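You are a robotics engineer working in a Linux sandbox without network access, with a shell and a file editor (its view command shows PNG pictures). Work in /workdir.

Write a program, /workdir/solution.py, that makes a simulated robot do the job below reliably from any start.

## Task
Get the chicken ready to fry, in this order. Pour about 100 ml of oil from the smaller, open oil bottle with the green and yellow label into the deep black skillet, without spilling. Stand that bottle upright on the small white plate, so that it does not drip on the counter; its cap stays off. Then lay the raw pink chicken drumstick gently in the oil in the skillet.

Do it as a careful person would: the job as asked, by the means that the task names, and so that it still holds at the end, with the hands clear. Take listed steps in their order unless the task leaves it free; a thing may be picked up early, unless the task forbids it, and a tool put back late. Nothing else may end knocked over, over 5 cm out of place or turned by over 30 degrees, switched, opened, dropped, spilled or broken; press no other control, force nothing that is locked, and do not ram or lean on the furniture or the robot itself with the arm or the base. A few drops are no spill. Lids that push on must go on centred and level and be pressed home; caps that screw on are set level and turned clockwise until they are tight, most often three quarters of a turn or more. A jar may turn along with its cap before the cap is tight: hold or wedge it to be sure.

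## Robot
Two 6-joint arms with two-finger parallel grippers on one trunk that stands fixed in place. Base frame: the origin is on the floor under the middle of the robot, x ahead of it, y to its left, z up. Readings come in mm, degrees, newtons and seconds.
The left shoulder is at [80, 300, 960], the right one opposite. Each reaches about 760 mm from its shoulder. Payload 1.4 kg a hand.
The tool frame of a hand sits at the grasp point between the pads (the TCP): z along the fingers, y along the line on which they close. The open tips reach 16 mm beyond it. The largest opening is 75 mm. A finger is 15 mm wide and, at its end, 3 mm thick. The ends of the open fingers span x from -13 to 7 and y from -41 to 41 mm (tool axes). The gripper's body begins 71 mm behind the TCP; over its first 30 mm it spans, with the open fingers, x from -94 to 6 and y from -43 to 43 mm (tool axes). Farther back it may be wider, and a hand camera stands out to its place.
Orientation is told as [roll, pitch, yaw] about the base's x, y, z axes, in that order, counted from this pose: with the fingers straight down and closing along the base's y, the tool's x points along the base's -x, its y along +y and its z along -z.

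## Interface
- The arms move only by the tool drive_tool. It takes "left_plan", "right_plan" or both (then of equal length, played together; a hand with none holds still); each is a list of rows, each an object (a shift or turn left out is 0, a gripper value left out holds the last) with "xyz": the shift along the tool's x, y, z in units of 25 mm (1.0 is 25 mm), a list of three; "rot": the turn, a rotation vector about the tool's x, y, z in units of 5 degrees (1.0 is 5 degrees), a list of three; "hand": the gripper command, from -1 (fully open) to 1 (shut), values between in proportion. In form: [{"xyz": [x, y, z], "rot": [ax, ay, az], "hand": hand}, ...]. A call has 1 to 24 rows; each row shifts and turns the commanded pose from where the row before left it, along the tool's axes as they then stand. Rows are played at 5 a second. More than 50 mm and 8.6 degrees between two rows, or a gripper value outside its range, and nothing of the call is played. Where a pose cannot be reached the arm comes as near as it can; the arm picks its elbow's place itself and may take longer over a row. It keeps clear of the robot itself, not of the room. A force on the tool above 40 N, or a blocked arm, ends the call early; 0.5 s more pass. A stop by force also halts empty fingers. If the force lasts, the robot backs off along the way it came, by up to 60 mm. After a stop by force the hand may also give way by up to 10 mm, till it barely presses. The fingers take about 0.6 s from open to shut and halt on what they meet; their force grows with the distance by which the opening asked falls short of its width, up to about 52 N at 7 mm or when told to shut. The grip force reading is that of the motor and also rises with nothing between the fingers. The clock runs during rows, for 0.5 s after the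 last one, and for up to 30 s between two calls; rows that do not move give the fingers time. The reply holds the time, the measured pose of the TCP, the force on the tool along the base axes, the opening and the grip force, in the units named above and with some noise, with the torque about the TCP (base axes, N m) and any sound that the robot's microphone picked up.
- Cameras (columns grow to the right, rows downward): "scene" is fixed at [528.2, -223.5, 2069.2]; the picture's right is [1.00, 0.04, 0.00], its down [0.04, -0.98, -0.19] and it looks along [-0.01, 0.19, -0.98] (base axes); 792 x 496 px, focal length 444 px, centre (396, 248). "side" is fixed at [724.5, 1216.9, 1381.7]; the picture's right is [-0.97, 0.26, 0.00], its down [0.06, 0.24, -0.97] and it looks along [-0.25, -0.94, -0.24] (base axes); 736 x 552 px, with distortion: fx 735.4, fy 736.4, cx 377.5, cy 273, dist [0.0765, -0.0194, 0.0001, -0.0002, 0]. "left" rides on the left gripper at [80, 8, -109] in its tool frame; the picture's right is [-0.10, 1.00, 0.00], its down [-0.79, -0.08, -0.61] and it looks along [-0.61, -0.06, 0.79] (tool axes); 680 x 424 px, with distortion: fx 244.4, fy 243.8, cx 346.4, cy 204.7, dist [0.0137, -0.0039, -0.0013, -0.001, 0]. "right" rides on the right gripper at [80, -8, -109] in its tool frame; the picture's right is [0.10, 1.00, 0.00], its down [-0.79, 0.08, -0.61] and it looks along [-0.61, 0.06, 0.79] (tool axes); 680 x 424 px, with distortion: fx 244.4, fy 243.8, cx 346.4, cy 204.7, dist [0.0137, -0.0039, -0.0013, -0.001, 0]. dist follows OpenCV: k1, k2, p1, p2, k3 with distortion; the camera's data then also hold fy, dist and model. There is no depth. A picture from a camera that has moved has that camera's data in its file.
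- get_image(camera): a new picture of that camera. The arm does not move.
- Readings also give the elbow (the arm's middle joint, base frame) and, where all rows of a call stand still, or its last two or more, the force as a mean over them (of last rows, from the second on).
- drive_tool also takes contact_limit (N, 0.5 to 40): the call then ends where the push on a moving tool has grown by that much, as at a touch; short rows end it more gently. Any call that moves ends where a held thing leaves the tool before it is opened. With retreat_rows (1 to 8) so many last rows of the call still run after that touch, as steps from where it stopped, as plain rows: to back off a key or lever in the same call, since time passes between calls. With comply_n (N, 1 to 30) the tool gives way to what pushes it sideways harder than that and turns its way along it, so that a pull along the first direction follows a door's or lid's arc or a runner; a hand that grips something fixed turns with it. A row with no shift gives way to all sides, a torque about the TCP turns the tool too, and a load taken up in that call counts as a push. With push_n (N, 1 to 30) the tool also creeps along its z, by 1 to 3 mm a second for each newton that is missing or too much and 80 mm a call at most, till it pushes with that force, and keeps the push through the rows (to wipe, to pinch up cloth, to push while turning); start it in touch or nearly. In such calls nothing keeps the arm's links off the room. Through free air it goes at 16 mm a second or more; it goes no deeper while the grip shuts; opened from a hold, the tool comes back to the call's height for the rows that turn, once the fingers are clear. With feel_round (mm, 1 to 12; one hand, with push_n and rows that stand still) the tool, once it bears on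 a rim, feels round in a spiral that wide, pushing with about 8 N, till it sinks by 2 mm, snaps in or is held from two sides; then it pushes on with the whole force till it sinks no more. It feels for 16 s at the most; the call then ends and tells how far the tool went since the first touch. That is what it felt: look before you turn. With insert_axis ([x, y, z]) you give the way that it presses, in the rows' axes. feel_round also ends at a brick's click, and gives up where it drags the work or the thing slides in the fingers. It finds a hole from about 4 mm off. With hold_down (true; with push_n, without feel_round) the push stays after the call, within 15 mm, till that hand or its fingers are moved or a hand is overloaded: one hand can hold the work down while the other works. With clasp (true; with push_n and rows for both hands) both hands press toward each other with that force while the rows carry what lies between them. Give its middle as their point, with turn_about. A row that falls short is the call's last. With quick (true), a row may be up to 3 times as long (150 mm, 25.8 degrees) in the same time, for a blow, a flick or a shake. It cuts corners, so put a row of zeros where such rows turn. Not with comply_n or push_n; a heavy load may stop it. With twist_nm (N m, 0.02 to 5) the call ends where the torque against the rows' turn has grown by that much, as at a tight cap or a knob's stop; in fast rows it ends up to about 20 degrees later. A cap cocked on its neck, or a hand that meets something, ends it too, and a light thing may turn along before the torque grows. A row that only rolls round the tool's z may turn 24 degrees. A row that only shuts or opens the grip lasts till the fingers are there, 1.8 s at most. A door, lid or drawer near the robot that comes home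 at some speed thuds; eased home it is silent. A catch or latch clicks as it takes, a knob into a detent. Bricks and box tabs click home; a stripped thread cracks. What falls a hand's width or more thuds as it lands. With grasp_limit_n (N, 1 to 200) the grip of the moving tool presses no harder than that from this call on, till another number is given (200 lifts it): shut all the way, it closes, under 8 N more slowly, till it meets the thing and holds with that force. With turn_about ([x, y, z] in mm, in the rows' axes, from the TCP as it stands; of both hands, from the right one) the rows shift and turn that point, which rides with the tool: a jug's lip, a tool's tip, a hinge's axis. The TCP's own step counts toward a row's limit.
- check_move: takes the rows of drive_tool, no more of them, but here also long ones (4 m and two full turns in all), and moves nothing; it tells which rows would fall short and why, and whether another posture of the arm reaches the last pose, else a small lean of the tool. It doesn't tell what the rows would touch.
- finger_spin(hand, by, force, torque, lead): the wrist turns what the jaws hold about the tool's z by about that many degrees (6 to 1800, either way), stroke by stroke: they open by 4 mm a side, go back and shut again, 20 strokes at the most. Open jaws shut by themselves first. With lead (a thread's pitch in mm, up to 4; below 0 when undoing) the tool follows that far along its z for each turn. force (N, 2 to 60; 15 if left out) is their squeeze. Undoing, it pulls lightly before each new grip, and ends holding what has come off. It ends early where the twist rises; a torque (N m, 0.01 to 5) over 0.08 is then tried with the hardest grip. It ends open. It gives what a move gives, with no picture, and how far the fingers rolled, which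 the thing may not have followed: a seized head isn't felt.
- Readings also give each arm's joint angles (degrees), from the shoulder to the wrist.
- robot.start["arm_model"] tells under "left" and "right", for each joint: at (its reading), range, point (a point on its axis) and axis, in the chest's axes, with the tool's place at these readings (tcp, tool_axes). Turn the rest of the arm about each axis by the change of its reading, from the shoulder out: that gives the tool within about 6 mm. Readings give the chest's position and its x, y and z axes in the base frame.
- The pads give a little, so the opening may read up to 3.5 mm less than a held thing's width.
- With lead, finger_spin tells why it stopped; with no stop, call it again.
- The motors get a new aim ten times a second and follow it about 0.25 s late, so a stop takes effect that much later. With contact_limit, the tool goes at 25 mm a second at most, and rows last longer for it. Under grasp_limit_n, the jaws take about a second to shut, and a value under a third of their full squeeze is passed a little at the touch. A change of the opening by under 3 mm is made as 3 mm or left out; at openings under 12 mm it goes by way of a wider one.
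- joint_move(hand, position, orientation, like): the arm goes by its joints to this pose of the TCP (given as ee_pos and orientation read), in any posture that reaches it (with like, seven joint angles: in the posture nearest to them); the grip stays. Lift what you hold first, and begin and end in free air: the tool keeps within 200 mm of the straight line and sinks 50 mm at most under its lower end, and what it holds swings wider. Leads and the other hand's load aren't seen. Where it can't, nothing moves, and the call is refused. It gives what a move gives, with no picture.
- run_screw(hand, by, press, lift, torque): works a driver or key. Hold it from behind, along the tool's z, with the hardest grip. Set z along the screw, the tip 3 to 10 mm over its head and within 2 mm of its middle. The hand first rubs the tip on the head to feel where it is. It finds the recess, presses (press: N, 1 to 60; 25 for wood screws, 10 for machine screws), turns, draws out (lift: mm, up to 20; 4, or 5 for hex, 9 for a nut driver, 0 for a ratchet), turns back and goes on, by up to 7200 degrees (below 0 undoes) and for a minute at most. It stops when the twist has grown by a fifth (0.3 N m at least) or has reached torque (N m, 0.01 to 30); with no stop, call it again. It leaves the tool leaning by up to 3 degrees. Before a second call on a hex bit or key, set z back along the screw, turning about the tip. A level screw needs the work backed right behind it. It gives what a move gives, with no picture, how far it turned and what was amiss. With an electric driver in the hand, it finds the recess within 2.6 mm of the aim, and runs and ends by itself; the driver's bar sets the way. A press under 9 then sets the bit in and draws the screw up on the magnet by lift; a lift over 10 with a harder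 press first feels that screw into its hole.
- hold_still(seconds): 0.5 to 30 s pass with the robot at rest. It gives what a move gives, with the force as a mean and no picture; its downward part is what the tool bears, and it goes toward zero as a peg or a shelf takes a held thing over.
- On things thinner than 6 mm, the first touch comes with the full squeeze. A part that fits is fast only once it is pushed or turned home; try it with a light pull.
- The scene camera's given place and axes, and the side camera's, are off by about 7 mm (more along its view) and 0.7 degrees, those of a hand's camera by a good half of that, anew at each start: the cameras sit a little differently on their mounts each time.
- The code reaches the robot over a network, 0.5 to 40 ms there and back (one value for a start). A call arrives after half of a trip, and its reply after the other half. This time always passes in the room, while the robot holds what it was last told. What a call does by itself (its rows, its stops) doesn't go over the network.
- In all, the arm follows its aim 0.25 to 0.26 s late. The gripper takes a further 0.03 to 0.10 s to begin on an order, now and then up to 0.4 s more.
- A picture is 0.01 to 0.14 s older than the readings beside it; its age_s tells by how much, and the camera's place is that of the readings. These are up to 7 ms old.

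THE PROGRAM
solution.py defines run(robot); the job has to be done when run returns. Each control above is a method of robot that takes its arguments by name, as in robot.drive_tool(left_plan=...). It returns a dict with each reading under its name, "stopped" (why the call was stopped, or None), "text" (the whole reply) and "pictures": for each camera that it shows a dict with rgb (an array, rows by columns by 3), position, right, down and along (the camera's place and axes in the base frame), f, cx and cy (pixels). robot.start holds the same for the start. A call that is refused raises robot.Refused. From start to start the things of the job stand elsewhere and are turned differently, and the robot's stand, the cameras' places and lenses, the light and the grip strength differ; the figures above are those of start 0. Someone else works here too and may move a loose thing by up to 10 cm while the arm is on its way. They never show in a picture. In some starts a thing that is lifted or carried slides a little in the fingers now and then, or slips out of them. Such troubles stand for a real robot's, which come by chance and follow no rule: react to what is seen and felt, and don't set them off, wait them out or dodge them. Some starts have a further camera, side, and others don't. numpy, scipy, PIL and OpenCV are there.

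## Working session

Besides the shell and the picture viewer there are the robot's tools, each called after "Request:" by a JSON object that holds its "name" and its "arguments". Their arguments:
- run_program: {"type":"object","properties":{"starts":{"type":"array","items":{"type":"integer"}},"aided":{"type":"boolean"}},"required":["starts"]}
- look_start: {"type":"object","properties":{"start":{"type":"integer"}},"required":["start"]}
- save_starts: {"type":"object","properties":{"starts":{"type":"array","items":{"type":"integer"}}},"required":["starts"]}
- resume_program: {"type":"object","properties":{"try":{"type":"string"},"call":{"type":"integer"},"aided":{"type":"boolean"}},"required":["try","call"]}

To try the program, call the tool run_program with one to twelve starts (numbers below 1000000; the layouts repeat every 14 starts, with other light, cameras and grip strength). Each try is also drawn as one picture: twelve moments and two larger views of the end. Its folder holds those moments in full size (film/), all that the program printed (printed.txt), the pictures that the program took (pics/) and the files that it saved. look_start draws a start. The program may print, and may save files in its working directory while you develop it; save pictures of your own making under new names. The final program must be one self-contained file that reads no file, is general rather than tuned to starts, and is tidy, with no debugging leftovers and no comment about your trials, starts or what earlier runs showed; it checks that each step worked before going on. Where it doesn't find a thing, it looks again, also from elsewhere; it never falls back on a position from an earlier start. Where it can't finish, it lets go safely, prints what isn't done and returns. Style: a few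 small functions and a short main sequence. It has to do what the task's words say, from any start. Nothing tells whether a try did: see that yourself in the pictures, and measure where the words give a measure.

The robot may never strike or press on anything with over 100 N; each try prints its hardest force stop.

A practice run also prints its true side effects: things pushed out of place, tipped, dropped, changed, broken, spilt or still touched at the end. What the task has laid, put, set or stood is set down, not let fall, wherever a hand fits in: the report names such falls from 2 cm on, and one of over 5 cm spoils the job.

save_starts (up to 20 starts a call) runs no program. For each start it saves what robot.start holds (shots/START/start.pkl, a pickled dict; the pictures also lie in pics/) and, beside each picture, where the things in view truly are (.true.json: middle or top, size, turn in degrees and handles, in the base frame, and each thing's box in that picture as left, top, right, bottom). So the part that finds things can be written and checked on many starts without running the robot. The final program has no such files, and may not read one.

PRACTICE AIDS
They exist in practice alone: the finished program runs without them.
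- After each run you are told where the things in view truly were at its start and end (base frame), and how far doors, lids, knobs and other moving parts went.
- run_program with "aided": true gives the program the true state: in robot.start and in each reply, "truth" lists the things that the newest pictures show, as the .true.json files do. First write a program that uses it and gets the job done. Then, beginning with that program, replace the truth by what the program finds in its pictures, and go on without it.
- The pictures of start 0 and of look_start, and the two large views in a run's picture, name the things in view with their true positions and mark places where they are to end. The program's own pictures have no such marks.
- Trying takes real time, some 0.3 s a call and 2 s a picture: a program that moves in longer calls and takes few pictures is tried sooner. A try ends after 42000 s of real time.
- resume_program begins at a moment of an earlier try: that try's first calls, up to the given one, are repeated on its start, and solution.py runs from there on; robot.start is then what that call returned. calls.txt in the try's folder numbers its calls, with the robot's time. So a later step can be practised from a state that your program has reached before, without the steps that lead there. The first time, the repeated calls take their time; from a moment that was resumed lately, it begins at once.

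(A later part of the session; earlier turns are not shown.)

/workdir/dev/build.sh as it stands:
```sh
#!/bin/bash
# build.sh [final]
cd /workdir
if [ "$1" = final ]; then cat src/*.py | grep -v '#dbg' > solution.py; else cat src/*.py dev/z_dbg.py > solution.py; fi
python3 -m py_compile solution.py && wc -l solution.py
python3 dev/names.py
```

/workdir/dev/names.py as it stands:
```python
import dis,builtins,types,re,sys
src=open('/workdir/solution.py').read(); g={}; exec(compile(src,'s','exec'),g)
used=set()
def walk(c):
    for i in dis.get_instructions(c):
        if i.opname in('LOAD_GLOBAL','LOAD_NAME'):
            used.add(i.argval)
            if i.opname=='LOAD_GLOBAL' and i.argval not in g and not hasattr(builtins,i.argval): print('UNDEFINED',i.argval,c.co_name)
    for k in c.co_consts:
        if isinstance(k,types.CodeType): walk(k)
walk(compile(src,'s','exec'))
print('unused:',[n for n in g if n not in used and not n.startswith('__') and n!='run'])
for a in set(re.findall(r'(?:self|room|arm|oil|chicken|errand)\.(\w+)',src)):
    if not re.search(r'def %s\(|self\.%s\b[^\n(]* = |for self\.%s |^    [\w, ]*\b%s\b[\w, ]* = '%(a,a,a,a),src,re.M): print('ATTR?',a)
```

```bash
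cd /workdir && cat src/c_close.py src/d_arm.py
```

```text
# ---------------------------------------------------------------- measuring with a hand camera

def fit_edges(view, edges, spread, reaches):
    """Fit the parameters of a model whose edges(parameters) are points on its edges and points just further along them.

    The parameters start at zero and are expected within their spread. Also gives the share of edges that were met.
    """
    fitted = np.zeros(len(spread))
    for reach in reaches:
        on, further = map(view.project, edges(fitted))
        across, steps = unit(further - on)[:, ::-1] * (1, -1), np.arange(-reach - 2, reach + 2.1, 0.25)
        strips = np.sqrt(view.colours(on[:, None] + across[:, None] * steps[:, None]))
        rise = ndimage.gaussian_filter1d(strips, 3, axis=1, order=1, mode="nearest")
        strength = np.nan_to_num(np.linalg.norm(rise - 0.6 * rise.mean(axis=2, keepdims=True), axis=2))
        best = np.argmax(strength * np.exp(-(steps / (1.3 * reach)) ** 4), axis=1)
        clear = strength[np.arange(len(best)), best] > 0.035
        seen = on + across * steps[best, None]

        def misses(parameters):
            return np.r_[((view.project(edges(parameters)[0]) - seen) * across).sum(axis=1)[clear], parameters / spread / 2]

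        fit = optimize.least_squares(misses, fitted, loss="cauchy", f_scale=reach / 4)
        fitted = fit.x
    return fitted, (np.abs(fit.fun[:clear.sum()]) < 1).sum() / len(clear)


def camera_shift(view, pose):
    """How far the hand camera sits from its given place, in tool axes, judged by the open fingers; None if unclear."""
    lines = np.array([np.linspace(*edge, 11) * (1, side, 1) for edge in FINGER_EDGES for side in (-1, 1)])
    outline = np.array([np.vstack(lines[:, :-1]), np.vstack(lines[:, 1:])])

    def fit(guess):
        shift, met = fit_edges(view, lambda shift: pose[0] + (outline - guess - shift) @ pose[1].T, np.full(3, 4.0), (12, 5, 2))
        return met, guess + shift

    met, shift = max((fit(np.array([up, aside, up])) for up in (-4, 0, 4) for aside in (-5, 0, 5)), key=lambda fit: fit[0])
    log("camera", met * 100, shift)  #dbg
    return shift if met > 0.6 else None


def guess_bottle(view, expected, axis):
    """Places that the bottle's foot may have: the expected one, and others from its green band, of which glare may hide a side."""
    yield expected
    red, green, blue = np.moveaxis(cv2.GaussianBlur(view.rgb, (0, 0), 1), 2, 0)
    labels, _ = ndimage.label(ndimage.binary_closing(green > 1.15 * np.maximum(red, blue) + 6, iterations=3))
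    level = unit(np.cross(axis, expected - view.place))
    ahead, far = np.cross(level, axis), np.linalg.norm(np.cross(axis, expected - view.place))
    for label in 1 + np.flatnonzero(np.bincount(labels.ravel())[1:] > 300):
        rays = view.rays(np.argwhere(labels == label)[:, ::-1])
        low, high = np.percentile(np.arctan2(rays @ level, rays @ ahead), (0.5, 99.5))
        rise = np.tan(np.arcsin(np.percentile(rays @ axis, (15, 85)))).mean()
        half = np.arcsin(BOTTLE_RADIUS / far)
        for one, other in ((low, high), (low, low + 2 * half), (high - 2 * half, high)):
            middle, distance = (one + other) / 2, BOTTLE_RADIUS / np.sin((other - one) / 2 + 1e-6)
            foot = (view.place + distance * (np.cos(middle) * ahead + np.sin(middle) * level)
                    + axis * (rise * (distance - 0.85 * BOTTLE_RADIUS) - (LABEL_FOOT + GREEN_TOP) / 2))
            if np.linalg.norm(foot - expected) < 150:
                yield foot


def fit_bottle(view, guess, axis, sides_up_to, squash):
    """Share of the label's edges that were met, and the bottle's foot and axis."""
    def placed(change):
        leaning = turn(change[3:]) @ axis
        return guess + change[:3] + GREEN_TOP * (axis - leaning), leaning

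    def edges(change):
        foot, up = placed(change)
        side = np.cross(up, view.place - foot)
        frame = np.array([np.cross(unit(side), up), unit(side) * squash, up])
        grazing = np.degrees(np.arccos(min(1, BOTTLE_RADIUS / np.linalg.norm(side))))
        flank = np.array(list(itertools.product((-grazing, grazing), np.arange(LABEL_FOOT + 2, sides_up_to - 2, 2))))
        arcs = np.array(list(itertools.product(np.arange(-54, 55, 4), (LABEL_FOOT, GREEN_TOP, LABEL_TOP))))
        angle, height = np.vstack([flank, arcs]).T
        on = BOTTLE_RADIUS * circle(angle) + np.outer(height, Z)
        along = np.vstack([np.tile(Z, (len(flank), 1)), circle(arcs[:, 0] + 90)])
        return foot + on @ frame, foot + (on + along) @ frame

    change, met = fit_edges(view, edges, np.array([20, 20, 20, 5, 5, 5.0]), (12, 6, 3, 2))
    return met, placed(change)


def measure_bottle(view, expected, axis, sides_up_to=LABEL_TOP, squash=1):
    """Foot and axis of the bottle from the edges of its green and yellow label, or None."""
    best = 0.55, None
    for guess in guess_bottle(view, expected, axis):
        best = max(best, fit_bottle(view, guess, axis, sides_up_to, squash), key=lambda fit: fit[0])
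        if best[0] > 0.8:
            break
    log("met", best[0] * 100)  #dbg
    return best[1]


def bore(height):
    """Inner radius of the bottle."""
    return np.interp(height, *BOTTLE_BORE)


def oil_volume(level_at):
    """Millilitres in the tilted bottle under a surface that is seen level_at(height) above its axis."""
    heights = np.arange(BOTTLE_BORE[0][0] + 0.5, BOTTLE_HEIGHT)[:, None]
    radius = bore(heights)
    share = np.clip(level_at(heights) / radius, -1, 1)
    areas = radius ** 2 * (np.pi - np.arccos(share) + share * np.sqrt(1 - share ** 2))
    return GAUGE_GAIN * areas.sum(axis=0) / 1000


def measure_oil(view, foot, axis):
    """Read the oil line on the tilted bottle's near wall, on both sides of the label, with the camera below that line.

    The arm misreads its tilt, so for each error in TILT_ERRORS this gives how clear the line is, the millilitres
    under it and its height over the bottle's lip.
    """
    up = unit(Z - axis[2] * axis)
    near = np.cross(axis, up) * np.sign(np.cross(axis, up) @ (view.place - foot))
    levels, slopes, score = np.arange(-29, 29, 0.1), np.tan(np.radians(TILT_ERRORS) - np.arcsin(axis[2])), 0
    for heights, weight in ((np.arange(10, LABEL_FOOT - 2), 0.25), (np.arange(LABEL_TOP + 3, 170), 0.75)):
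        depth = np.sqrt(np.maximum(bore(heights)[:, None] ** 2 - levels ** 2, 0))
        wall = foot + heights[:, None, None] * axis + levels[:, None] * up + depth[..., None] * near
        red, green, blue = np.moveaxis(view.colours(view.project(wall)), 2, 0)
        amber = np.clip((red + green - 2 * blue) / (red + green + 15), 0, 0.6)
        without_glare = np.maximum(amber, ndimage.grey_closing(np.nan_to_num(amber), (1, 60)))
        edges = np.nan_to_num(-ndimage.gaussian_filter1d(without_glare, 7, axis=1, order=1, mode="nearest"))
        share = weight / max(np.isfinite(amber[:, len(levels) // 2]).sum(), 8)
        score += share * sum(np.interp(levels + slopes[:, None] * (height - LABEL_TOP), levels, edge, 0, 0)
                             for height, edge in zip(heights, edges))

    def level_at(height):
        return levels[score.argmax(axis=1)] + slopes * (height - LABEL_TOP)

    return score.max(axis=1), oil_volume(level_at), level_at(BOTTLE_HEIGHT) + bore(BOTTLE_HEIGHT)


def fit_meat(view, guess, yaw):
    """Share of the egg-shaped meat's outline that was met, leaving out the side toward the bone, and the meat's middle."""
    frame = turn(Z * yaw) * MEAT_RADII

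    def edges(change):
        eye = np.linalg.solve(frame, view.place - guess - change)
        side = unit(np.cross(eye, X))
        ring = circle(np.arange(60, 306, 5)) @ [np.cross(side, unit(eye)), side, eye]
        outline = guess + change + (eye / (eye @ eye) + ring * np.sqrt(abs(1 - 1 / (eye @ eye)))) @ frame.T
        return outline[:-1], outline[1:]

    change, met = fit_edges(view, edges, np.full(3, 20.0), (16, 8, 4, 3))
    return met, guess + change


def measure_meat(view, expected, yaw, within):
    """Middle of the drumstick's meat, if it shows so near to where it is expected."""
    offsets = itertools.product(np.linspace(-0.6, 0.6, 5) * within, repeat=2)
    fits = [fit_meat(view, expected + view.axes[:, :2] @ offset, yaw) for offset in offsets]
    fits = [(met, place) for met, place in fits if np.linalg.norm(place - expected) < within]
    log("meat met", sorted([round(m * 100) for m, _ in fits])[-6:])  #dbg
    return max([(0.55, None)] + fits, key=lambda fit: fit[0])[1]

# ---------------------------------------------------------------- the arms

# Joints: base yaw, shoulder, elbow and wrist pitch (each from the line of the link before), wrist yaw, roll.
JOINT_LOW, JOINT_HIGH = np.array([[-140, -84, 22, -85, -85, -114], [140, 114, 158, 85, 85, 114]])
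SHOULDER_OUT, UPPER_ARM, FOREARM, WRIST_LINK = 20, 264, 252.2, 74
WRIST_TO_TCP = np.array([44, 0, 166.3])
TUCKED = np.array([10, -58, 116, 47, 0, 0])
LOOKS = ([(TUCKED + (outward, 0, 0, 0, 0, 0), ("scene", "scene")) for outward in (0, 50, -30)]
         + [(np.array([outward, -10, 58, 80, 0, 90]), ("left", "right")) for outward in (0, -25, 40)])

# Balls (x, y, z, radius) in tool axes that cover the open hand; the first FINGER_BALLS are the fingers' ends.
HAND_BALLS = np.array([(x, y * sign, z, radius) for x, y, z, radius in
                       [(-1, 39, 9, 7), (-6, 42, -10, 12), (-5, 50, -35, 12), (-32, 42, -35, 12),
                        (-5, 54, -62, 14), (-40, 48, -65, 16), (-78, 42, -70, 16), (-10, 20, -75, 18)]
                       for sign in (-1, 1)]
                      + [(-76, 0, -92, 20), (-44, 0, -110, 33), (-44, 0, -140, 33), (-44, 0, -170, 42),
                         (86, 0, -126, 21), (55, 0, -126, 13), (25, 0, -126, 13)], float)
FINGER_BALLS = 4
BALL_RADII = np.r_[HAND_BALLS[:, 3], 36, 38, 36, 36, 36, 45]


def segment_distance(points, start, end):
    along = np.clip((points - start) @ (end - start) / np.sum((end - start) ** 2), 0, 1)
    return np.linalg.norm(points - start - along[..., None] * (end - start), axis=-1)


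def eased(count):
    return (1 - np.cos(np.pi * np.arange(1, count + 1) / count)) / 2


class Arm:
    """One arm. Its soft joints leave the pose that is read apart from the aim that was commanded."""

    def __init__(self, robot, name):
        self.robot, self.name = robot, name
        self.side = 1 if name == "left" else -1
        self.base = np.array([60, 300 * self.side, 960.0])
        self.camera_shift = None
        self.read(robot.start)
        self.aim = self.pose

    def read(self, reply):
        self.place = np.array(reply[self.name + "_ee_pos"])
        self.axes = Rotation.from_euler("xyz", reply[self.name + "_orientation"], degrees=True).as_matrix() @ FINGERS_DOWN
        self.pose = self.place, self.axes
        self.opening = reply[self.name + "_grip_width"]

    def joints_for(self, places, axes):
        """Joint angles for any number of poses; a pose beyond reach gets an elbow below its range."""
        wrist = places - axes @ WRIST_TO_TCP - self.base
        yaw = np.arctan2(wrist[..., 1], wrist[..., 0])
        out = circle(np.degrees(yaw))
        ahead, aside = (np.einsum("...i,...ij->...j", v, axes) for v in (out, np.cross(Z, out)))
        pitch = (np.arctan2(ahead[..., 2], axes[..., 2, 2]) + 1) % (2 * np.pi) - 1
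        reach = apart(wrist, 0) - SHOULDER_OUT - WRIST_LINK * np.sin(pitch)
        rise = wrist[..., 2] - WRIST_LINK * np.cos(pitch)
        cosine = (reach ** 2 + rise ** 2 - UPPER_ARM ** 2 - FOREARM ** 2) / (2 * UPPER_ARM * FOREARM)
        elbow = np.arccos(np.clip(cosine, -1, 1)) - np.maximum(cosine - 1, 0)
        shoulder = np.arctan2(reach, rise) - np.arctan2(FOREARM * np.sin(elbow), UPPER_ARM + FOREARM * np.cos(elbow))
        return np.degrees(np.stack([yaw, shoulder, elbow, pitch - shoulder - elbow,
                                    np.arcsin(np.clip(-aside[..., 2], -1, 1)), np.arctan2(aside[..., 0], aside[..., 1])], -1))

    def posture(self, joints):
        """TCP places, tool axes and the middles of the covering balls for rows of joint angles."""
        yaw, pitches = joints[:, 0], np.cumsum(joints[:, 1:4], axis=1)
        upper, fore, link = (Rotation.from_euler("ZY", np.c_[yaw, p], degrees=True).as_matrix() for p in pitches.T)
        axes = link @ Rotation.from_euler("XZ", joints[:, 4:], degrees=True).as_matrix()
        elbow = self.base + SHOULDER_OUT * circle(yaw) + upper @ Z * UPPER_ARM
        wrist = elbow + fore @ Z * FOREARM + link @ Z * WRIST_LINK
        places = wrist + axes @ WRIST_TO_TCP
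        hand = places[:, None] + HAND_BALLS[:, :3] @ axes.transpose(0, 2, 1)
        links = [wrist - link @ X * 55] + [elbow + fore @ (Z * FOREARM * t - X * 15) for t in np.linspace(1, 0, 5)]
        return places, axes, np.concatenate([hand, np.stack(links, axis=1)], axis=1)

    def drawn_in(self, place, axes, elbow=JOINT_LOW[2] - 5):
        """The pose, brought as much nearer as leaves the elbow bent: a stretched arm misreads forces and may lock."""
        places = place - np.outer(range(300), circle(heading(place - self.base)))
        return places[np.argmax(self.joints_for(places, axes)[:, 2] > elbow)], axes

    def balls(self):
        return self.posture(self.joints_for(*self.pose)[None])[2][0]

    def look(self):
        view = View(self.robot.get_image(camera=self.name)["pictures"][self.name])
        if self.camera_shift is None and self.opening > 74:
            self.camera_shift = camera_shift(view, self.pose)
        if self.camera_shift is not None:
            view.place += self.axes @ self.camera_shift
        return view

    def wait(self, seconds):
        self.read(self.robot.hold_still(seconds=seconds))

    def drive(self, rows, aim, **options):
        reply = self.robot.drive_tool(**{self.name + "_plan": rows}, **options)
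        self.read(reply)
        self.aim = self.pose if reply["stopped"] else aim
        if reply["stopped"]:
            raise Again(reply["stopped"])

    def command(self, aims, check=None):
        """Play these aims; check, if given, is called after every hand's breadth of the way."""
        rows, last = [], self.aim
        for count, (place, axes) in enumerate(itertools.starmap(self.drawn_in, aims), 1):
            rows.append({"xyz": ((place - last[0]) @ last[1] / 25).tolist(),
                         "rot": (turn_vector(last[1].T @ axes) / 5).tolist()})
            last = place, axes
            if len(rows) == 24 or count == len(aims) or (check and np.linalg.norm(place - self.aim[0]) > 110):
                self.drive(rows, last)
                rows = []
                if check:
                    check()

    def glide(self, place, axes, speed=120, check=None):
        """Take the aim to a pose, on an arc round the arm's base, at no more than speed mm a second."""
        start, start_axes = self.aim
        sweep = heading(place - self.base) - heading(start - self.base)
        shift = turn(-Z * sweep) @ (place - self.base) - (start - self.base)
        twist = turn_vector(turn(-Z * sweep) @ axes @ start_axes.T)
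        rows = max(8 * np.linalg.norm(place - start), 27 * (np.linalg.norm(twist) + abs(sweep))) / speed
        self.command([(self.base + turn(Z * sweep * t) @ (start - self.base + shift * t),
                       turn(Z * sweep * t) @ turn(twist * t) @ start_axes) for t in eased(int(rows) + 1)], check)

    def move(self, place, axes, speed=120, within=None, check=None):
        """Bring the pose that is read to the one given, making up for the sag; with within, correct it that closely."""
        for _ in range(4):
            self.glide(self.aim[0] + place - self.place, self.aim[1] @ self.axes.T @ axes, speed, check)
            if within is None or (np.linalg.norm(place - self.place) < within
                                  and np.linalg.norm(turn_vector(axes @ self.axes.T)) < 1 + within / 8):
                return
            if np.linalg.norm(self.aim[0] - self.place) > 90:
                raise Again(f"the {self.name} arm does not follow")

    def close(self, force):
        self.drive([{"hand": 1}] + [{}] * 4, self.aim, grasp_limit_n=force)

    def open(self):
        self.drive([{"hand": -1}, {}], self.aim)


class Room:
    """Where the things are, as the scene camera last showed them, and how near the arms come to them."""

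    def __init__(self, robot):
        self.robot = robot
        self.arms = [Arm(robot, "right"), Arm(robot, "left")]
        first = View(robot.start["pictures"]["scene"])
        self.seen = {name: thing for name, find in FINDERS.items() if (thing := find(first))}
        self.shift = np.zeros(3)

    def __getitem__(self, name):
        """The place of a thing, corrected by what a hand has last learnt about the scene camera's error."""
        return self.seen[name].place + self.shift

    def view(self, camera="scene"):
        return View(self.robot.get_image(camera=camera)["pictures"][camera])

    def watch(self, *names):
        """Look again, and begin the step anew if one of these things shows up elsewhere."""
        view, moved = self.view(), []
        for name in names:
            thing = FINDERS[name](view, self.seen[name].place)
            log("watch", name, thing and thing.place - self.seen[name].place)  #dbg
            if thing and apart(thing.place, self.seen[name].place) > 18:
                self.seen[name] = thing
                moved.append(name)
        if moved:
            raise Again(f"the {' and the '.join(moved)} moved")

    def clearance(self, arm, joints, floor=40, reaching=None):
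        """For rows of joint angles, the least gap between the arm and all but what its fingers are reaching for."""
        balls = arm.posture(joints)[2]
        other = next(a for a in self.arms if a is not arm).balls()[FINGER_BALLS::2]
        elbow = balls[:, -1:]
        own = np.min([np.linalg.norm(balls - arm.base - (elbow - arm.base) * t, axis=2) for t in (-0.15, 0, 0.3, 0.6)], axis=0)
        own[:, len(HAND_BALLS):] = np.inf
        ground = balls[..., 2] - COUNTER_Z - floor
        if reaching:
            ground[:, :2 * FINGER_BALLS] = np.inf
        gaps = [ground, own - 35, apart(balls, X * -20) - 40,
                (np.linalg.norm(balls[:, :, None] - other, axis=3) - BALL_RADII[FINGER_BALLS::2]).min(axis=2) - 20]
        if "skillet" in self.seen:
            skillet, handle = self["skillet"], self.seen["skillet"].way
            section = np.stack([apart(balls, skillet), balls[..., 2] - COUNTER_Z], axis=-1)
            wall = np.array([[SKILLET_FLOOR_RADIUS, 0], [SKILLET_RADIUS, SKILLET_HEIGHT]])
            gaps += [segment_distance(section, *wall),
                     segment_distance(balls, skillet + 140 * handle + 60 * Z, skillet + 320 * handle + 84 * Z) - 13]
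        if "bottle" in self.seen and reaching != "bottle":
            gaps.append(segment_distance(balls, self["bottle"], self["bottle"] + 210 * Z) - BOTTLE_RADIUS)
        return (np.min(gaps, axis=0) - BALL_RADII).min(axis=1)

    def ease(self, arm, courses, **options):
        """For each list of poses, how much room it leaves to the things around and the joints' ends; under 0 is none."""
        places, axes = (np.array([[pose[i] for pose in course] for course in courses]) for i in (0, 1))
        joints = arm.joints_for(places, axes).reshape(-1, 6)
        slack = 2 * np.minimum(joints - JOINT_LOW, JOINT_HIGH - joints).min(axis=1)
        slack += 10 * (slack > 0)
        return np.minimum(slack, self.clearance(arm, joints, **options)).reshape(len(courses), -1).min(axis=1)

    def route(self, arm, goal):
        """Rows of joint angles that lead to the goal, straight or bowed so as to keep clear of things."""
        start = arm.joints_for(*arm.pose)
        low, high = np.minimum(JOINT_LOW, start), np.maximum(JOINT_HIGH, start)

        def bowed(bow, t):
            return np.clip(start + np.outer(t, goal - start) + np.outer(4 * t * (1 - t), bow), low, high)

        def cost(bow):
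            joints = bowed(bow, np.linspace(0, 1, 24))
            behind = np.abs(arm.joints_for(*arm.posture(joints)[:2]) - joints).max() > 1
            return (np.maximum(45 - self.clearance(arm, joints, floor), 0) ** 2).sum() + bow @ bow / 4 + 1e6 * behind

        floor = min(40, (arm.balls()[:, 2] - BALL_RADII).min() - COUNTER_Z - 15)
        bows = np.random.default_rng(0).normal(size=(120, 6)) * np.linspace(0, 25, 120)[:, None]
        bow = min(bows, key=cost)
        for count in itertools.count(2):
            joints = bowed(bow, np.r_[0, eased(count)])
            places, axes, _ = arm.posture(joints)
            if (np.linalg.norm(np.diff(places, axis=0), axis=1).max() < 35
                    and np.linalg.norm(turn_vector(axes[1:] @ axes[:-1].transpose(0, 2, 1)), axis=1).max() < 7):
                gaps = self.clearance(arm, joints, floor)
                if gaps.min() < min(0, gaps[0] - 3):
                    raise Again(f"no clear way for the {arm.name} arm")
                return list(zip(places, axes))

    def travel(self, arm, goal, check=None):
        """Take the empty hand to these joint angles."""
        poses = self.route(arm, goal)
        arm.glide(*poses[0])
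        arm.command(poses[1:], check)
        if np.linalg.norm(poses[-1][0] - arm.place) > 25:
            arm.aim = arm.pose
            raise Again(f"the {arm.name} arm did not arrive")

    def park(self, posture=TUCKED):
        """Take both arms to this posture of the left one, by default out of the scene camera's way."""
        for arm in sorted(self.arms, key=lambda arm: -apart(arm.place, arm.base)):
            goal = posture * (arm.side, 1, 1, 1, arm.side, arm.side)
            if arm.place[2] < COUNTER_Z + 80:
                arm.move(arm.place * (X + Y) + Z * (COUNTER_Z + 95), arm.axes)
            if np.abs(arm.joints_for(*arm.pose) - goal).max() > 6:
                self.travel(arm, goal)

    def survey(self, *names):
        """Find these things afresh, if need be with the arms turned elsewhere and through the hands' cameras."""
        missing = list(names)
        for posture, cameras in LOOKS:
            self.park(posture)
            for view in map(self.view, cameras):
                found = {name: thing for name in missing if (thing := FINDERS[name](view))}
                self.seen.update(found)
                missing = [name for name in missing if name not in found]
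                if not missing:
                    return
        raise Unfinished(f"cannot find the {' and the '.join(missing)}")
```

```bash
cd /workdir && cat src/e_job.py
```

```text
# ---------------------------------------------------------------- steps that both things share

def attempt(step, *arguments, times=5):
    for _ in range(times):
        try:
            return step(*arguments)
        except Again as trouble:
            print(f"{step.__name__}: {trouble}")
    raise Unfinished(f"{step.__name__} failed {times} times")


def choose(room, arm, options, course, liking, plenty=30, **clearance):
    """The option whose course(*option), a list of poses, is roomy and best liked."""
    ease = room.ease(arm, [course(*option) for option in options], **clearance)
    if ease.max() <= 0:
        raise Unfinished(f"the {arm.name} arm has no room for the {course.__name__}")
    merit = np.where(ease > 0, np.minimum(ease, plenty) + [liking(*option) for option in options] + ease / 100, -np.inf)
    log(course.__name__, arm.name, options[np.argmax(merit)], ease[np.argmax(merit)])  #dbg
    return options[np.argmax(merit)]


def set_down(arm, place, axes):
    """Let the counter take over what the hand holds, which is to touch down near this pose."""
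    arm.move(place + 18 * Z, axes, speed=70, within=5)
    arm.glide(place - 4 * Z, axes, speed=25)
    for _ in range(9):
        height = arm.place[2]
        log("down", arm.place - place, arm.aim[0] - place)  #dbg
        if height - arm.aim[0][2] > 12:
            break
        arm.glide(arm.aim[0] - 5 * Z, axes, speed=20)
        if height - arm.place[2] < 2 and arm.place[2] - arm.aim[0][2] > 7:
            break
    else:
        raise Again("nothing bears the load")
    arm.glide(arm.place - 2 * Z, arm.axes, speed=30)


class Errand:
    """The handling of one thing. Its kinds give the grip's force and the openings that mean a hold."""

    def __init__(self, room):
        self.room = room
        self.arm = self.taken_at = None
        self.detours = itertools.cycle((0, 1, -1))

    def holding(self):
        if self.taken_at is None:
            return False
        self.arm.close(self.FORCE)
        log("holding", self.arm.opening, self.arm.place)  #dbg
        return self.OPENINGS[0] < self.arm.opening < self.OPENINGS[1]

    def grip(self):
        self.taken_at = self.arm.pose
        if not self.holding():
            raise Again("the fingers missed")
        self.taken_at = self.arm.pose

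    def pick_up(self):
        if not self.holding():
            self.withdraw()
            self.take()
        self.lift()

    def let_go(self):
        self.taken_at = None
        self.arm.open()

    def withdraw(self):
        if self.arm:
            self.let_go()
            self.back_off()
            self.arm = None
        self.room.park()

    def put_back(self):
        if self.holding():
            self.lift()
            place, axes = self.taken_at
            self.arm.move(*self.in_reach(place * (X + Y) + Z * self.arm.place[2], axes), within=10)
            set_down(self.arm, place, axes)
        self.withdraw()

    def in_reach(self, place, axes):
        return self.arm.drawn_in(place + self.SAG * Z, axes, JOINT_LOW[2] + 8)[0] - self.SAG * Z, axes


# ---------------------------------------------------------------- the oil

GRIP_HEIGHT, GRIP_DIP, STAND_OFF, CARRY_LIFT = 109, 20, 105, 110
NEAR_LIP, STREAM_HEAD, AFTERFLOW = -11, 5, 1.5
BOTTLE_IN_HAND = hand_axes(0, GRIP_DIP).T @ Z
PALM_EDGE = np.array([6, 0, -59.0])


def level_way(axes):
    return unit(axes[:, 2] * (X + Y))


def choose_side_grip(room, arm, foot, slack=(0,), liked_swing=0):
    """The spot and the tool axes with which to hold an upright bottle whose foot is at, or slack short of, foot."""
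    out = heading(foot - arm.base)

    def approach(swing, short):
        return [(foot - short * circle(out) - back * circle(out + swing) + Z * (GRIP_HEIGHT + up), hand_axes(out + swing, GRIP_DIP))
                for back, up in [(STAND_OFF, 25), (60, 8), (30, 8), (0, 8), (0, Oil.SAG + 5)]]

    swing, short = choose(room, arm, list(itertools.product(range(-60, 61, 5), slack)), approach,
                          lambda swing, short: -abs(swing - liked_swing) / 6 - short / 2, floor=5, reaching="bottle")
    return foot - short * circle(out), hand_axes(out + swing, GRIP_DIP)


class Gauge:
    """Follows the oil through one tipping of the bottle.

    Head is the oil's height over the lip, poured the millilitres gone, and flow the millilitres gone per reading.
    """

    def __init__(self, poured):
        self.readings = []
        self.earlier = self.poured = poured
        self.head, self.flow = NEAR_LIP, 0

    def add(self, reading):
        self.readings.append(reading)
        readings = np.array(self.readings)
        _, amounts, heads = readings[..., readings[:, 0].sum(axis=0).argmax()].T
        first = ndimage.median_filter(amounts * (heads > NEAR_LIP), 5, mode="constant").max()
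        self.poured = self.earlier + max(0, first - amounts[-3:].mean())
        self.flow = -np.polyfit(range(5), np.pad(amounts, (4, 0), "edge")[-5:], 1)[0]
        self.head = heads[-1]
        log("fill", amounts[-1], self.head, TILT_ERRORS[readings[:, 0].sum(axis=0).argmax()], reading[0].max() * 1000, first, self.poured)  #dbg


class Oil(Errand):
    """The bottle's part of the job."""
    FORCE, OPENINGS, SAG = 16, (55, 72), 25

    def __init__(self, room):
        super().__init__(room)
        self.gauge, self.slid = Gauge(0), False

    def face(self, foot, axes):
        """Look at the standing bottle: its foot as the arm reads it, and the hand's pose square round its body."""
        seen = measure_bottle(self.arm.look(), foot, Z)
        if seen is None or seen[1][2] < np.cos(np.radians(12)):
            raise Again("the hand camera shows no upright bottle")
        foot, axis = seen
        log("face", foot, axis * 100, self.arm.place, self.arm.camera_shift)  #dbg
        return foot, (foot + GRIP_HEIGHT * axis, turn(np.degrees(np.cross(Z, axis))) @ axes)

    def take(self):
        room = self.room
        room.survey("skillet", "plate", "bottle")
        arm = min(room.arms, key=lambda arm: max(apart(room[name], arm.base) for name in ("bottle", "plate")))
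        foot, axes = choose_side_grip(room, arm, room["bottle"], liked_swing=20 * next(self.detours))
        way = level_way(axes)
        room.travel(arm, arm.joints_for(foot + Z * (GRIP_HEIGHT + 35) - way * STAND_OFF, axes),
                    lambda: room.watch("bottle", "skillet"))
        self.arm, self.slid = arm, False
        first, (place, square) = self.face(foot, axes)
        if apart(first, foot) > 55:
            raise Again("the bottle is not where it stood")
        room.shift = (first - room.seen["bottle"].place) * (X + Y)
        for back in (60, 36, 34, 32, 30):
            arm.move(place - way * back, square, speed=70, within=3)
            foot, (place, square) = self.face(first, axes)
            if apart(foot, first) > 20:
                raise Again("the bottle moved")
            if back < 40 and abs((place - arm.place) @ square[:, 1]) < 1:
                break
        arm.move(place - way * 4, square, speed=35, within=3)
        self.level, self.counter_z = turn(-Z * heading(way)) @ square, foot[2]
        self.grip()
        del room.seen["bottle"]

    def pick_up(self):
        if self.slid:
            self.put_back()
        super().pick_up()

    def upright(self, axes):
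        return turn(Z * heading(axes[:, 2])) @ self.level

    def lift(self):
        arm = self.arm
        away = unit((arm.place - self.room["skillet"]) * (X + Y))
        place = arm.place * (X + Y) + 10 * away + Z * (self.counter_z + GRIP_HEIGHT + CARRY_LIFT)
        arm.move(*self.in_reach(place, self.upright(arm.axes)), speed=80, within=10)

    def held(self):
        """A picture of the bottle in the hand, its foot and its axis, which lies midway between the fingers."""
        arm = self.arm
        for _ in range(3):
            axis, across, view = arm.axes @ BOTTLE_IN_HAND, arm.axes[:, 1], arm.look()
            view.rgb[round(view.project(arm.place + arm.axes @ PALM_EDGE)[1]):] = np.nan
            squash = (arm.opening + 2.5) / 2 / BOTTLE_RADIUS
            seen = measure_bottle(view, arm.place - GRIP_HEIGHT * axis, axis, GRIP_HEIGHT - 12, squash)
            log("held", seen and ((seen[0] + GRIP_HEIGHT * seen[1] - arm.place) @ arm.axes, seen[1] @ arm.axes * 100, np.degrees(np.arccos(seen[1][2]))), arm.opening, arm.place)  #dbg
            if seen:
                foot, axis = seen
                return view, foot - across * ((foot - arm.place) @ across), unit(axis - across * (axis @ across))
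        self.slid = True
        raise Again("the bottle does not sit in the fingers as it was gripped")

    def read_gauge(self):
        for _ in range(4):
            view, foot, axis = self.held()
            if abs((self.arm.place - foot) @ axis - GRIP_HEIGHT) > 14:
                self.slid = True
                raise Again("the bottle has slid too far to show its oil")
            reading = measure_oil(view, foot, axis)
            if reading[0].max() > 0.004:
                return self.gauge.add(reading)
        raise Again("cannot see the oil in the bottle")

    def plan_pour(self):
        """The hand's pose for each tilt, with the mouth coming down over the skillet and the camera under the oil line."""
        skillet = self.room["skillet"]

        def pose(tilt, side, swing, short, height):
            yaw = heading(skillet - self.arm.base) + swing
            toward = side * circle(yaw + 90)
            place = skillet - toward * (BOTTLE_HEIGHT - GRIP_HEIGHT + 15) - circle(yaw) * short
            place = place + Z * np.interp(tilt, (35, 75), (GRIP_HEIGHT + CARRY_LIFT, height))
            axes = turn(np.cross(Z, toward) * tilt) @ hand_axes(yaw - 12.5 * side + 3.3 * self.arm.side, GRIP_DIP)
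            return self.in_reach(place, axes) if tilt < 60 else (place, axes)

        def pouring(*option):
            poses = [pose(tilt, *option) for tilt in (0, 35, 68, 75, 85, 100)]
            return poses + [(place + self.SAG * Z, axes) for place, axes in poses[::2]]

        def liking(side, swing, short, height):
            return -abs(swing) / 12 - short / 5 - height / 2.5 - apart(pose(0, side, swing, short, height)[0], self.arm.place) / 50

        options = list(itertools.product((1, -1), range(-50, 51, 10), (0, 20, 40, 60), range(150, 201, 10)))
        option = choose(self.room, self.arm, options, pouring, liking, plenty=22, floor=25)
        return lambda tilt: (pose(tilt, *option)[0] + Z * (self.counter_z - COUNTER_Z), pose(tilt, *option)[1])

    def tip(self, by, speed=30):
        """Tip further without making up for the sag, which would jolt the oil."""
        (place, axes), before, after = self.arm.aim, self.tilted(self.tilt), self.tilted(self.tilt + by)
        self.tilt += by
        if self.tilt > 115:
            raise Unfinished("the oil does not run")
        self.arm.glide(place + after[0] - before[0], axes @ before[1].T @ after[1], speed)

    def bring_to_lip(self):
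        """Tip the bottle till the oil rests just under its lip, and gauge it there."""
        steady = 0
        while steady < 3:
            self.tip(np.clip((NEAR_LIP / 2 - self.gauge.head) / 3, 0, 4))
            self.arm.wait(1)
            self.read_gauge()
            steady = steady + 1 if self.gauge.head > NEAR_LIP else 0

    def let_run(self):
        """Keep a thin stream going, and cut it off so that what still runs out makes up the measure."""
        gauge = self.gauge
        while True:
            self.tip(np.clip((STREAM_HEAD - gauge.head) / 3, 0.25, 3) if gauge.flow < 12 else 0, speed=45)
            self.read_gauge()
            if gauge.poured + AFTERFLOW * (gauge.flow + gauge.head) > OIL_ML:
                return self.tip(-7, speed=70)

    def pour(self):
        self.pick_up()
        self.tilted, self.gauge = self.plan_pour(), Gauge(self.gauge.poured)
        self.arm.move(*self.tilted(0), within=10)
        self.room.watch("skillet")
        try:
            for self.tilt in (35, 67):
                self.arm.move(*self.tilted(self.tilt), within=10)
            self.bring_to_lip()
            while self.gauge.poured < OIL_ML - 11:
                self.room.watch("skillet")
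                self.let_run()
                self.bring_to_lip()
        finally:
            for tilt in (67, 35, 0):
                self.arm.move(*self.tilted(min(tilt, self.tilt)))
        print(f"Poured about {self.gauge.poured:.0f} ml.")

    def stands_on_plate(self):
        self.withdraw()
        self.room.survey("bottle", "plate")
        log("bottle off centre", self.room["bottle"] - self.room["plate"])  #dbg
        return apart(self.room["bottle"], self.room["plate"]) < PLATE_RADIUS - BOTTLE_RADIUS - 10

    def stand_on_plate(self):
        if not self.holding() and self.stands_on_plate():
            return
        self.pick_up()
        room, arm = self.room, self.arm
        spot, axes = choose_side_grip(room, arm, room["plate"] + PLATE_FLOOR * Z, (0, 10, 20))
        arm.move(*self.in_reach(spot * (X + Y) + Z * arm.place[2], self.upright(axes)), within=10,
                 check=lambda: room.watch("plate", "skillet"))
        _, foot, axis = self.held()
        righting = turn(np.degrees(np.cross(axis, self.upright(axes) @ BOTTLE_IN_HAND)))
        spot = spot + Z * (self.counter_z - COUNTER_Z)
        set_down(arm, spot + righting @ (arm.place - foot), righting @ arm.axes)
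        self.let_go()
        _, (place, square) = self.face(spot, axes)
        arm.move(arm.place + square[:, 1] * ((place - arm.place) @ square[:, 1]), arm.axes)
        if not self.stands_on_plate():
            raise Again("the bottle does not stand on the plate")

    def back_off(self):
        arm = self.arm
        self.room.seen.setdefault("bottle", Thing(arm.place * (X + Y) + COUNTER_Z * Z - self.room.shift))
        arm.move(arm.place - level_way(arm.axes) * 40 + Z * 4, arm.axes, speed=40)
        arm.move(arm.place - level_way(arm.axes) * 55 + Z * 25, arm.axes)


# ---------------------------------------------------------------- the chicken

MEAT_LIFT, BALANCE = 100, 12
FAR_LOOK, NEAR_LOOK = np.array([[-25, 0, -95], [-30, 0, -45]])


def meat_axes(yaw, dip, lean):
    return turn(circle(yaw) * lean) @ hand_axes(yaw, dip)


class Chicken(Errand):
    """The drumstick's part of the job."""
    FORCE, OPENINGS, SAG = 12, (25, 62), 0

    def plan_laying(self, arm, dip, lean, bone):
        """The roomiest pose at which the drumstick, with its bone turned so far from the hand's yaw, lies in the skillet."""
        skillet, poses, merits = self.room["skillet"], [], []
        out = heading(skillet - arm.base)
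        for swing in range(-90, 91, 15):
            axes = meat_axes(out + swing, dip, lean)
            for ahead, aside in itertools.product(range(-60, 61, 15), (-30, 0, 30)):
                place = skillet + turn(Z * out) @ [ahead, aside, DRUMSTICK_MIDDLE]
                ends = apart(place + np.outer((-50, 82), circle(out + swing + bone)), skillet).max()
                if ends < SKILLET_FLOOR_RADIUS - 10:
                    poses.append((place, axes))
                    merits.append(SKILLET_FLOOR_RADIUS + 5 - ends)
        ease = self.room.ease(arm, [[(place + Z * up, axes) for up in (0, 25, 50, 75)] for place, axes in poses],
                              floor=0, reaching="drumstick")
        merits = np.minimum(ease, merits) + np.array(merits) / 20
        return merits.max(), poses[np.argmax(merits)]

    def plan_grip(self):
        room = self.room
        yaw = heading(room.seen["drumstick"].way)
        place = room["drumstick"] + DRUMSTICK_MIDDLE * Z + BALANCE * circle(yaw)
        options = list(itertools.product(range(35, 91, 5), (0, -12, 12, -24, 24), (0, -20, 20, 180, 160, 200)))
        grips, liked_lean = [], 12 * next(self.detours)
        for arm in room.arms:
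            ease = room.ease(arm, [[(place + shift, axes) for shift in (0, axes @ NEAR_LOOK, axes @ FAR_LOOK, 70 * Z)]
                                   for axes in (meat_axes(yaw - bone, dip, lean) for dip, lean, bone in options)],
                             floor=20, reaching="drumstick")
            grips += [(min(e, 25) - abs(lean - liked_lean) / 2 + dip / 20 - 25 * (bone % 180 > 0), e, arm, (dip, lean, bone))
                      for e, (dip, lean, bone) in zip(ease, options) if e > 0]
        best = None
        for merit, ease, arm, option in sorted(grips, key=lambda grip: -grip[0]):
            if best and merit < best[0]:
                break
            laying = self.plan_laying(arm, *option)[0]
            merit -= max(0, min(ease, 25) - laying)
            if laying > 0 and (best is None or merit > best[0]):
                best = merit, arm, option
        if best is None:
            raise Unfinished("no arm can bring the drumstick to the skillet")
        return best[1:]

    def sight(self, expected, yaw, within):
        """The middle of the drumstick's meat as the arm reads it."""
        meat = measure_meat(self.arm.look(), expected, yaw, within)
        if meat is None:
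            raise Again("the hand camera does not show the drumstick where it lay")
        log("sight", meat - expected, yaw)  #dbg
        return meat

    def take(self):
        room = self.room
        room.survey("skillet", "drumstick")
        arm, self.hold = self.plan_grip()
        log("meat grip", arm.name, self.hold)  #dbg
        dip, lean, bone = self.hold
        meat, yaw = room["drumstick"] + DRUMSTICK_MIDDLE * Z, heading(room.seen["drumstick"].way)
        axes = meat_axes(yaw - bone, dip, lean)
        room.travel(arm, arm.joints_for(meat + axes @ FAR_LOOK, axes), lambda: room.watch("skillet", "drumstick"))
        self.arm = arm
        meat = self.sight(meat, yaw, within=50)
        arm.move(meat + BALANCE * circle(yaw) + axes @ NEAR_LOOK, axes, speed=80, within=6)
        meat = self.sight(meat, yaw, within=22)
        room.shift = (meat - room.seen["drumstick"].place) * (X + Y)
        log("shift", room.shift)  #dbg
        place = meat + BALANCE * circle(yaw) + Z * (2 + abs(lean) / 4)
        arm.move(place + 14 * Z, axes, speed=60, within=5)
        arm.move(place, axes, speed=40)
        self.grip()

    def lift(self):
        place = self.arm.place * (X + Y) + Z * (self.taken_at[0][2] + MEAT_LIFT)
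        self.arm.move(*self.in_reach(place, self.arm.axes), speed=80, within=8)

    def lies_in_oil(self):
        self.withdraw()
        self.room.survey("skillet", "drumstick")
        log("drumstick off centre", self.room["drumstick"] - self.room["skillet"])  #dbg
        return apart(self.room["drumstick"], self.room["skillet"]) < SKILLET_FLOOR_RADIUS - 15

    def lay(self):
        if not self.holding() and self.lies_in_oil():
            return
        self.pick_up()
        ease, (place, axes) = self.plan_laying(self.arm, *self.hold)
        log("laying ease", ease)  #dbg
        if ease < -5:
            self.put_back()
            raise Again("the skillet is out of reach with this grip")
        place = place * (X + Y) + Z * self.taken_at[0][2]
        self.arm.move(place + Z * MEAT_LIFT, axes, within=6)
        self.room.watch("skillet")
        log("over", place); self.arm.look()  #dbg
        if not self.holding():
            raise Again("the drumstick is not in the fingers")
        set_down(self.arm, place, axes)
        if not self.lies_in_oil():
            raise Again("the drumstick does not lie in the skillet")

    def back_off(self):
        arm = self.arm
        if arm.place[2] < COUNTER_Z + MEAT_LIFT:
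            arm.move(arm.place * (X + Y) + Z * (COUNTER_Z + DRUMSTICK_MIDDLE + MEAT_LIFT), arm.axes, speed=70)


def run(robot):
    room = Room(robot)
    oil, chicken = Oil(room), Chicken(room)
    steps = [("pour the oil", oil.pour), ("stand the bottle on the plate", oil.stand_on_plate),
             ("lay the drumstick in the oil", chicken.lay)]
    try:
        while steps:
            attempt(steps[0][1])
            del steps[0]
    except (Unfinished, robot.Refused) as trouble:
        print(f"Not done: {', '.join(name for name, _ in steps)} ({trouble}).")
        for errand in (oil, chicken):
            try:
                attempt(errand.put_back)
            except (Unfinished, robot.Refused) as trouble:
                print(f"The hand is not clear ({trouble}).")
```

```bash
cd /workdir && dev/build.sh && export OMP_NUM_THREADS=1 && nproc && time python3 dev/mock.py 0 125 2>&1 | tail -40
```

```text
1121 solution.py
unused: []
1
<string>:832: RuntimeWarning: invalid value encountered in arccos
4 L4 move bottle - bottle by [67. 37.] ml 0 ['Not done: pour the oil, stand the bottle on the plate, lay the drumstick in the oil (the right arm has no room for the approach).']
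13 L13 move bottle - bottle by [ 73. -25.] ml 0 ['Not done: pour the oil, stand the bottle on the plate, lay the drumstick in the oil (the right arm has no room for the approach).']
41 L13 move skillet bottle skillet by [ 42. -81.] ml 95 ['Not done: lay the drumstick in the oil (no arm can bring the drumstick to the skillet).']
55 L13 move skillet drumstick skillet by [ 62. -57.] ml 87 ['lay: the skillet is out of reach with this grip', 'Not done: lay the drumstick in the oil (no arm can bring the drumstick to the skillet).']
67 L11 move plate bottle plate by [69. 43.] ml 100 ['Not done: stand the bottle on the plate, lay the drumstick in the oil (the left arm has no room for the approach).']
{'move bottle -': '12/14', 'move drumstick -': '14/14', 'move skillet bottle': '13/14', 'move skillet drumstick': '13/14', 'move plate bottle': '13/14', 'slip bottle': '14/14', 'slip drumstick': '14/14', 'stop': '14/14', 'refuse': '13/13'}
real	5m34.086s
user	5m21.955s
sys	0m9.977s
```

```bash
cd /workdir; cat dev/z_dbg.py; ls; ls runs 2>/dev/null | tail
```

```text
_T = [0]
def _f(v):
    if isinstance(v, (tuple, list)): return "(" + " ".join(_f(x) for x in v) + ")"
    if isinstance(v, np.ndarray): return "[" + " ".join("%.1f" % x for x in v.ravel()) + "]"
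    if isinstance(v, (float, np.floating)): return "%.1f" % v
    return str(v)
_LOG = []
def log(*a):
    _LOG.append("%6.1f p%d " % (_T[0], len(_PICS)) + " ".join(_f(x) for x in a))
_print = print
def print(*a):
    log("PRINT", *a); _print(*a)
_PICS = []
class _Spy:
    def __init__(s, r):
        s.r = r; s.start = r.start; s.Refused = r.Refused; s.last = r.start
    def __getattr__(s, n):
        def call(**k):
            rep = getattr(s.r, n)(**k)
            if n == "get_image":
                pic = {a: b for a, b in rep["pictures"][k["camera"]].items() if a != "rgb"}
                _PICS.append(dict(camera=k["camera"], pic=pic, truth=rep.get("truth"), read={a: b for a, b in s.last.items() if a not in ("pictures", "text", "truth", "arm_model")}))
            else:
                s.last = rep; _T[0] = rep.get("time", _T[0])
                extra = [l for l in rep["text"].splitlines() if any(w in l for w in ("sound", "reach", "stopped", "left the", "heard"))]
                if extra or rep["stopped"]: log("REPLY", rep["stopped"], *extra)
            return rep
        return call
_run = run
def run(robot):
    import pickle, traceback
    try:
        _run(_Spy(robot))
    except Exception:
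        log(traceback.format_exc()); _print(traceback.format_exc().splitlines()[-1])
    finally:
        open("log.txt", "w").write("\n".join(_LOG) + "\n")
        pickle.dump(_PICS, open("pics.pkl", "wb"))
__pycache__
dev
pics
runs
shots
solution.py
src
start0
020_start2
021_start0
021_start10
021_start12
021_start13
021_start2
021_start5
021_start6
021_start7
021_start9
```

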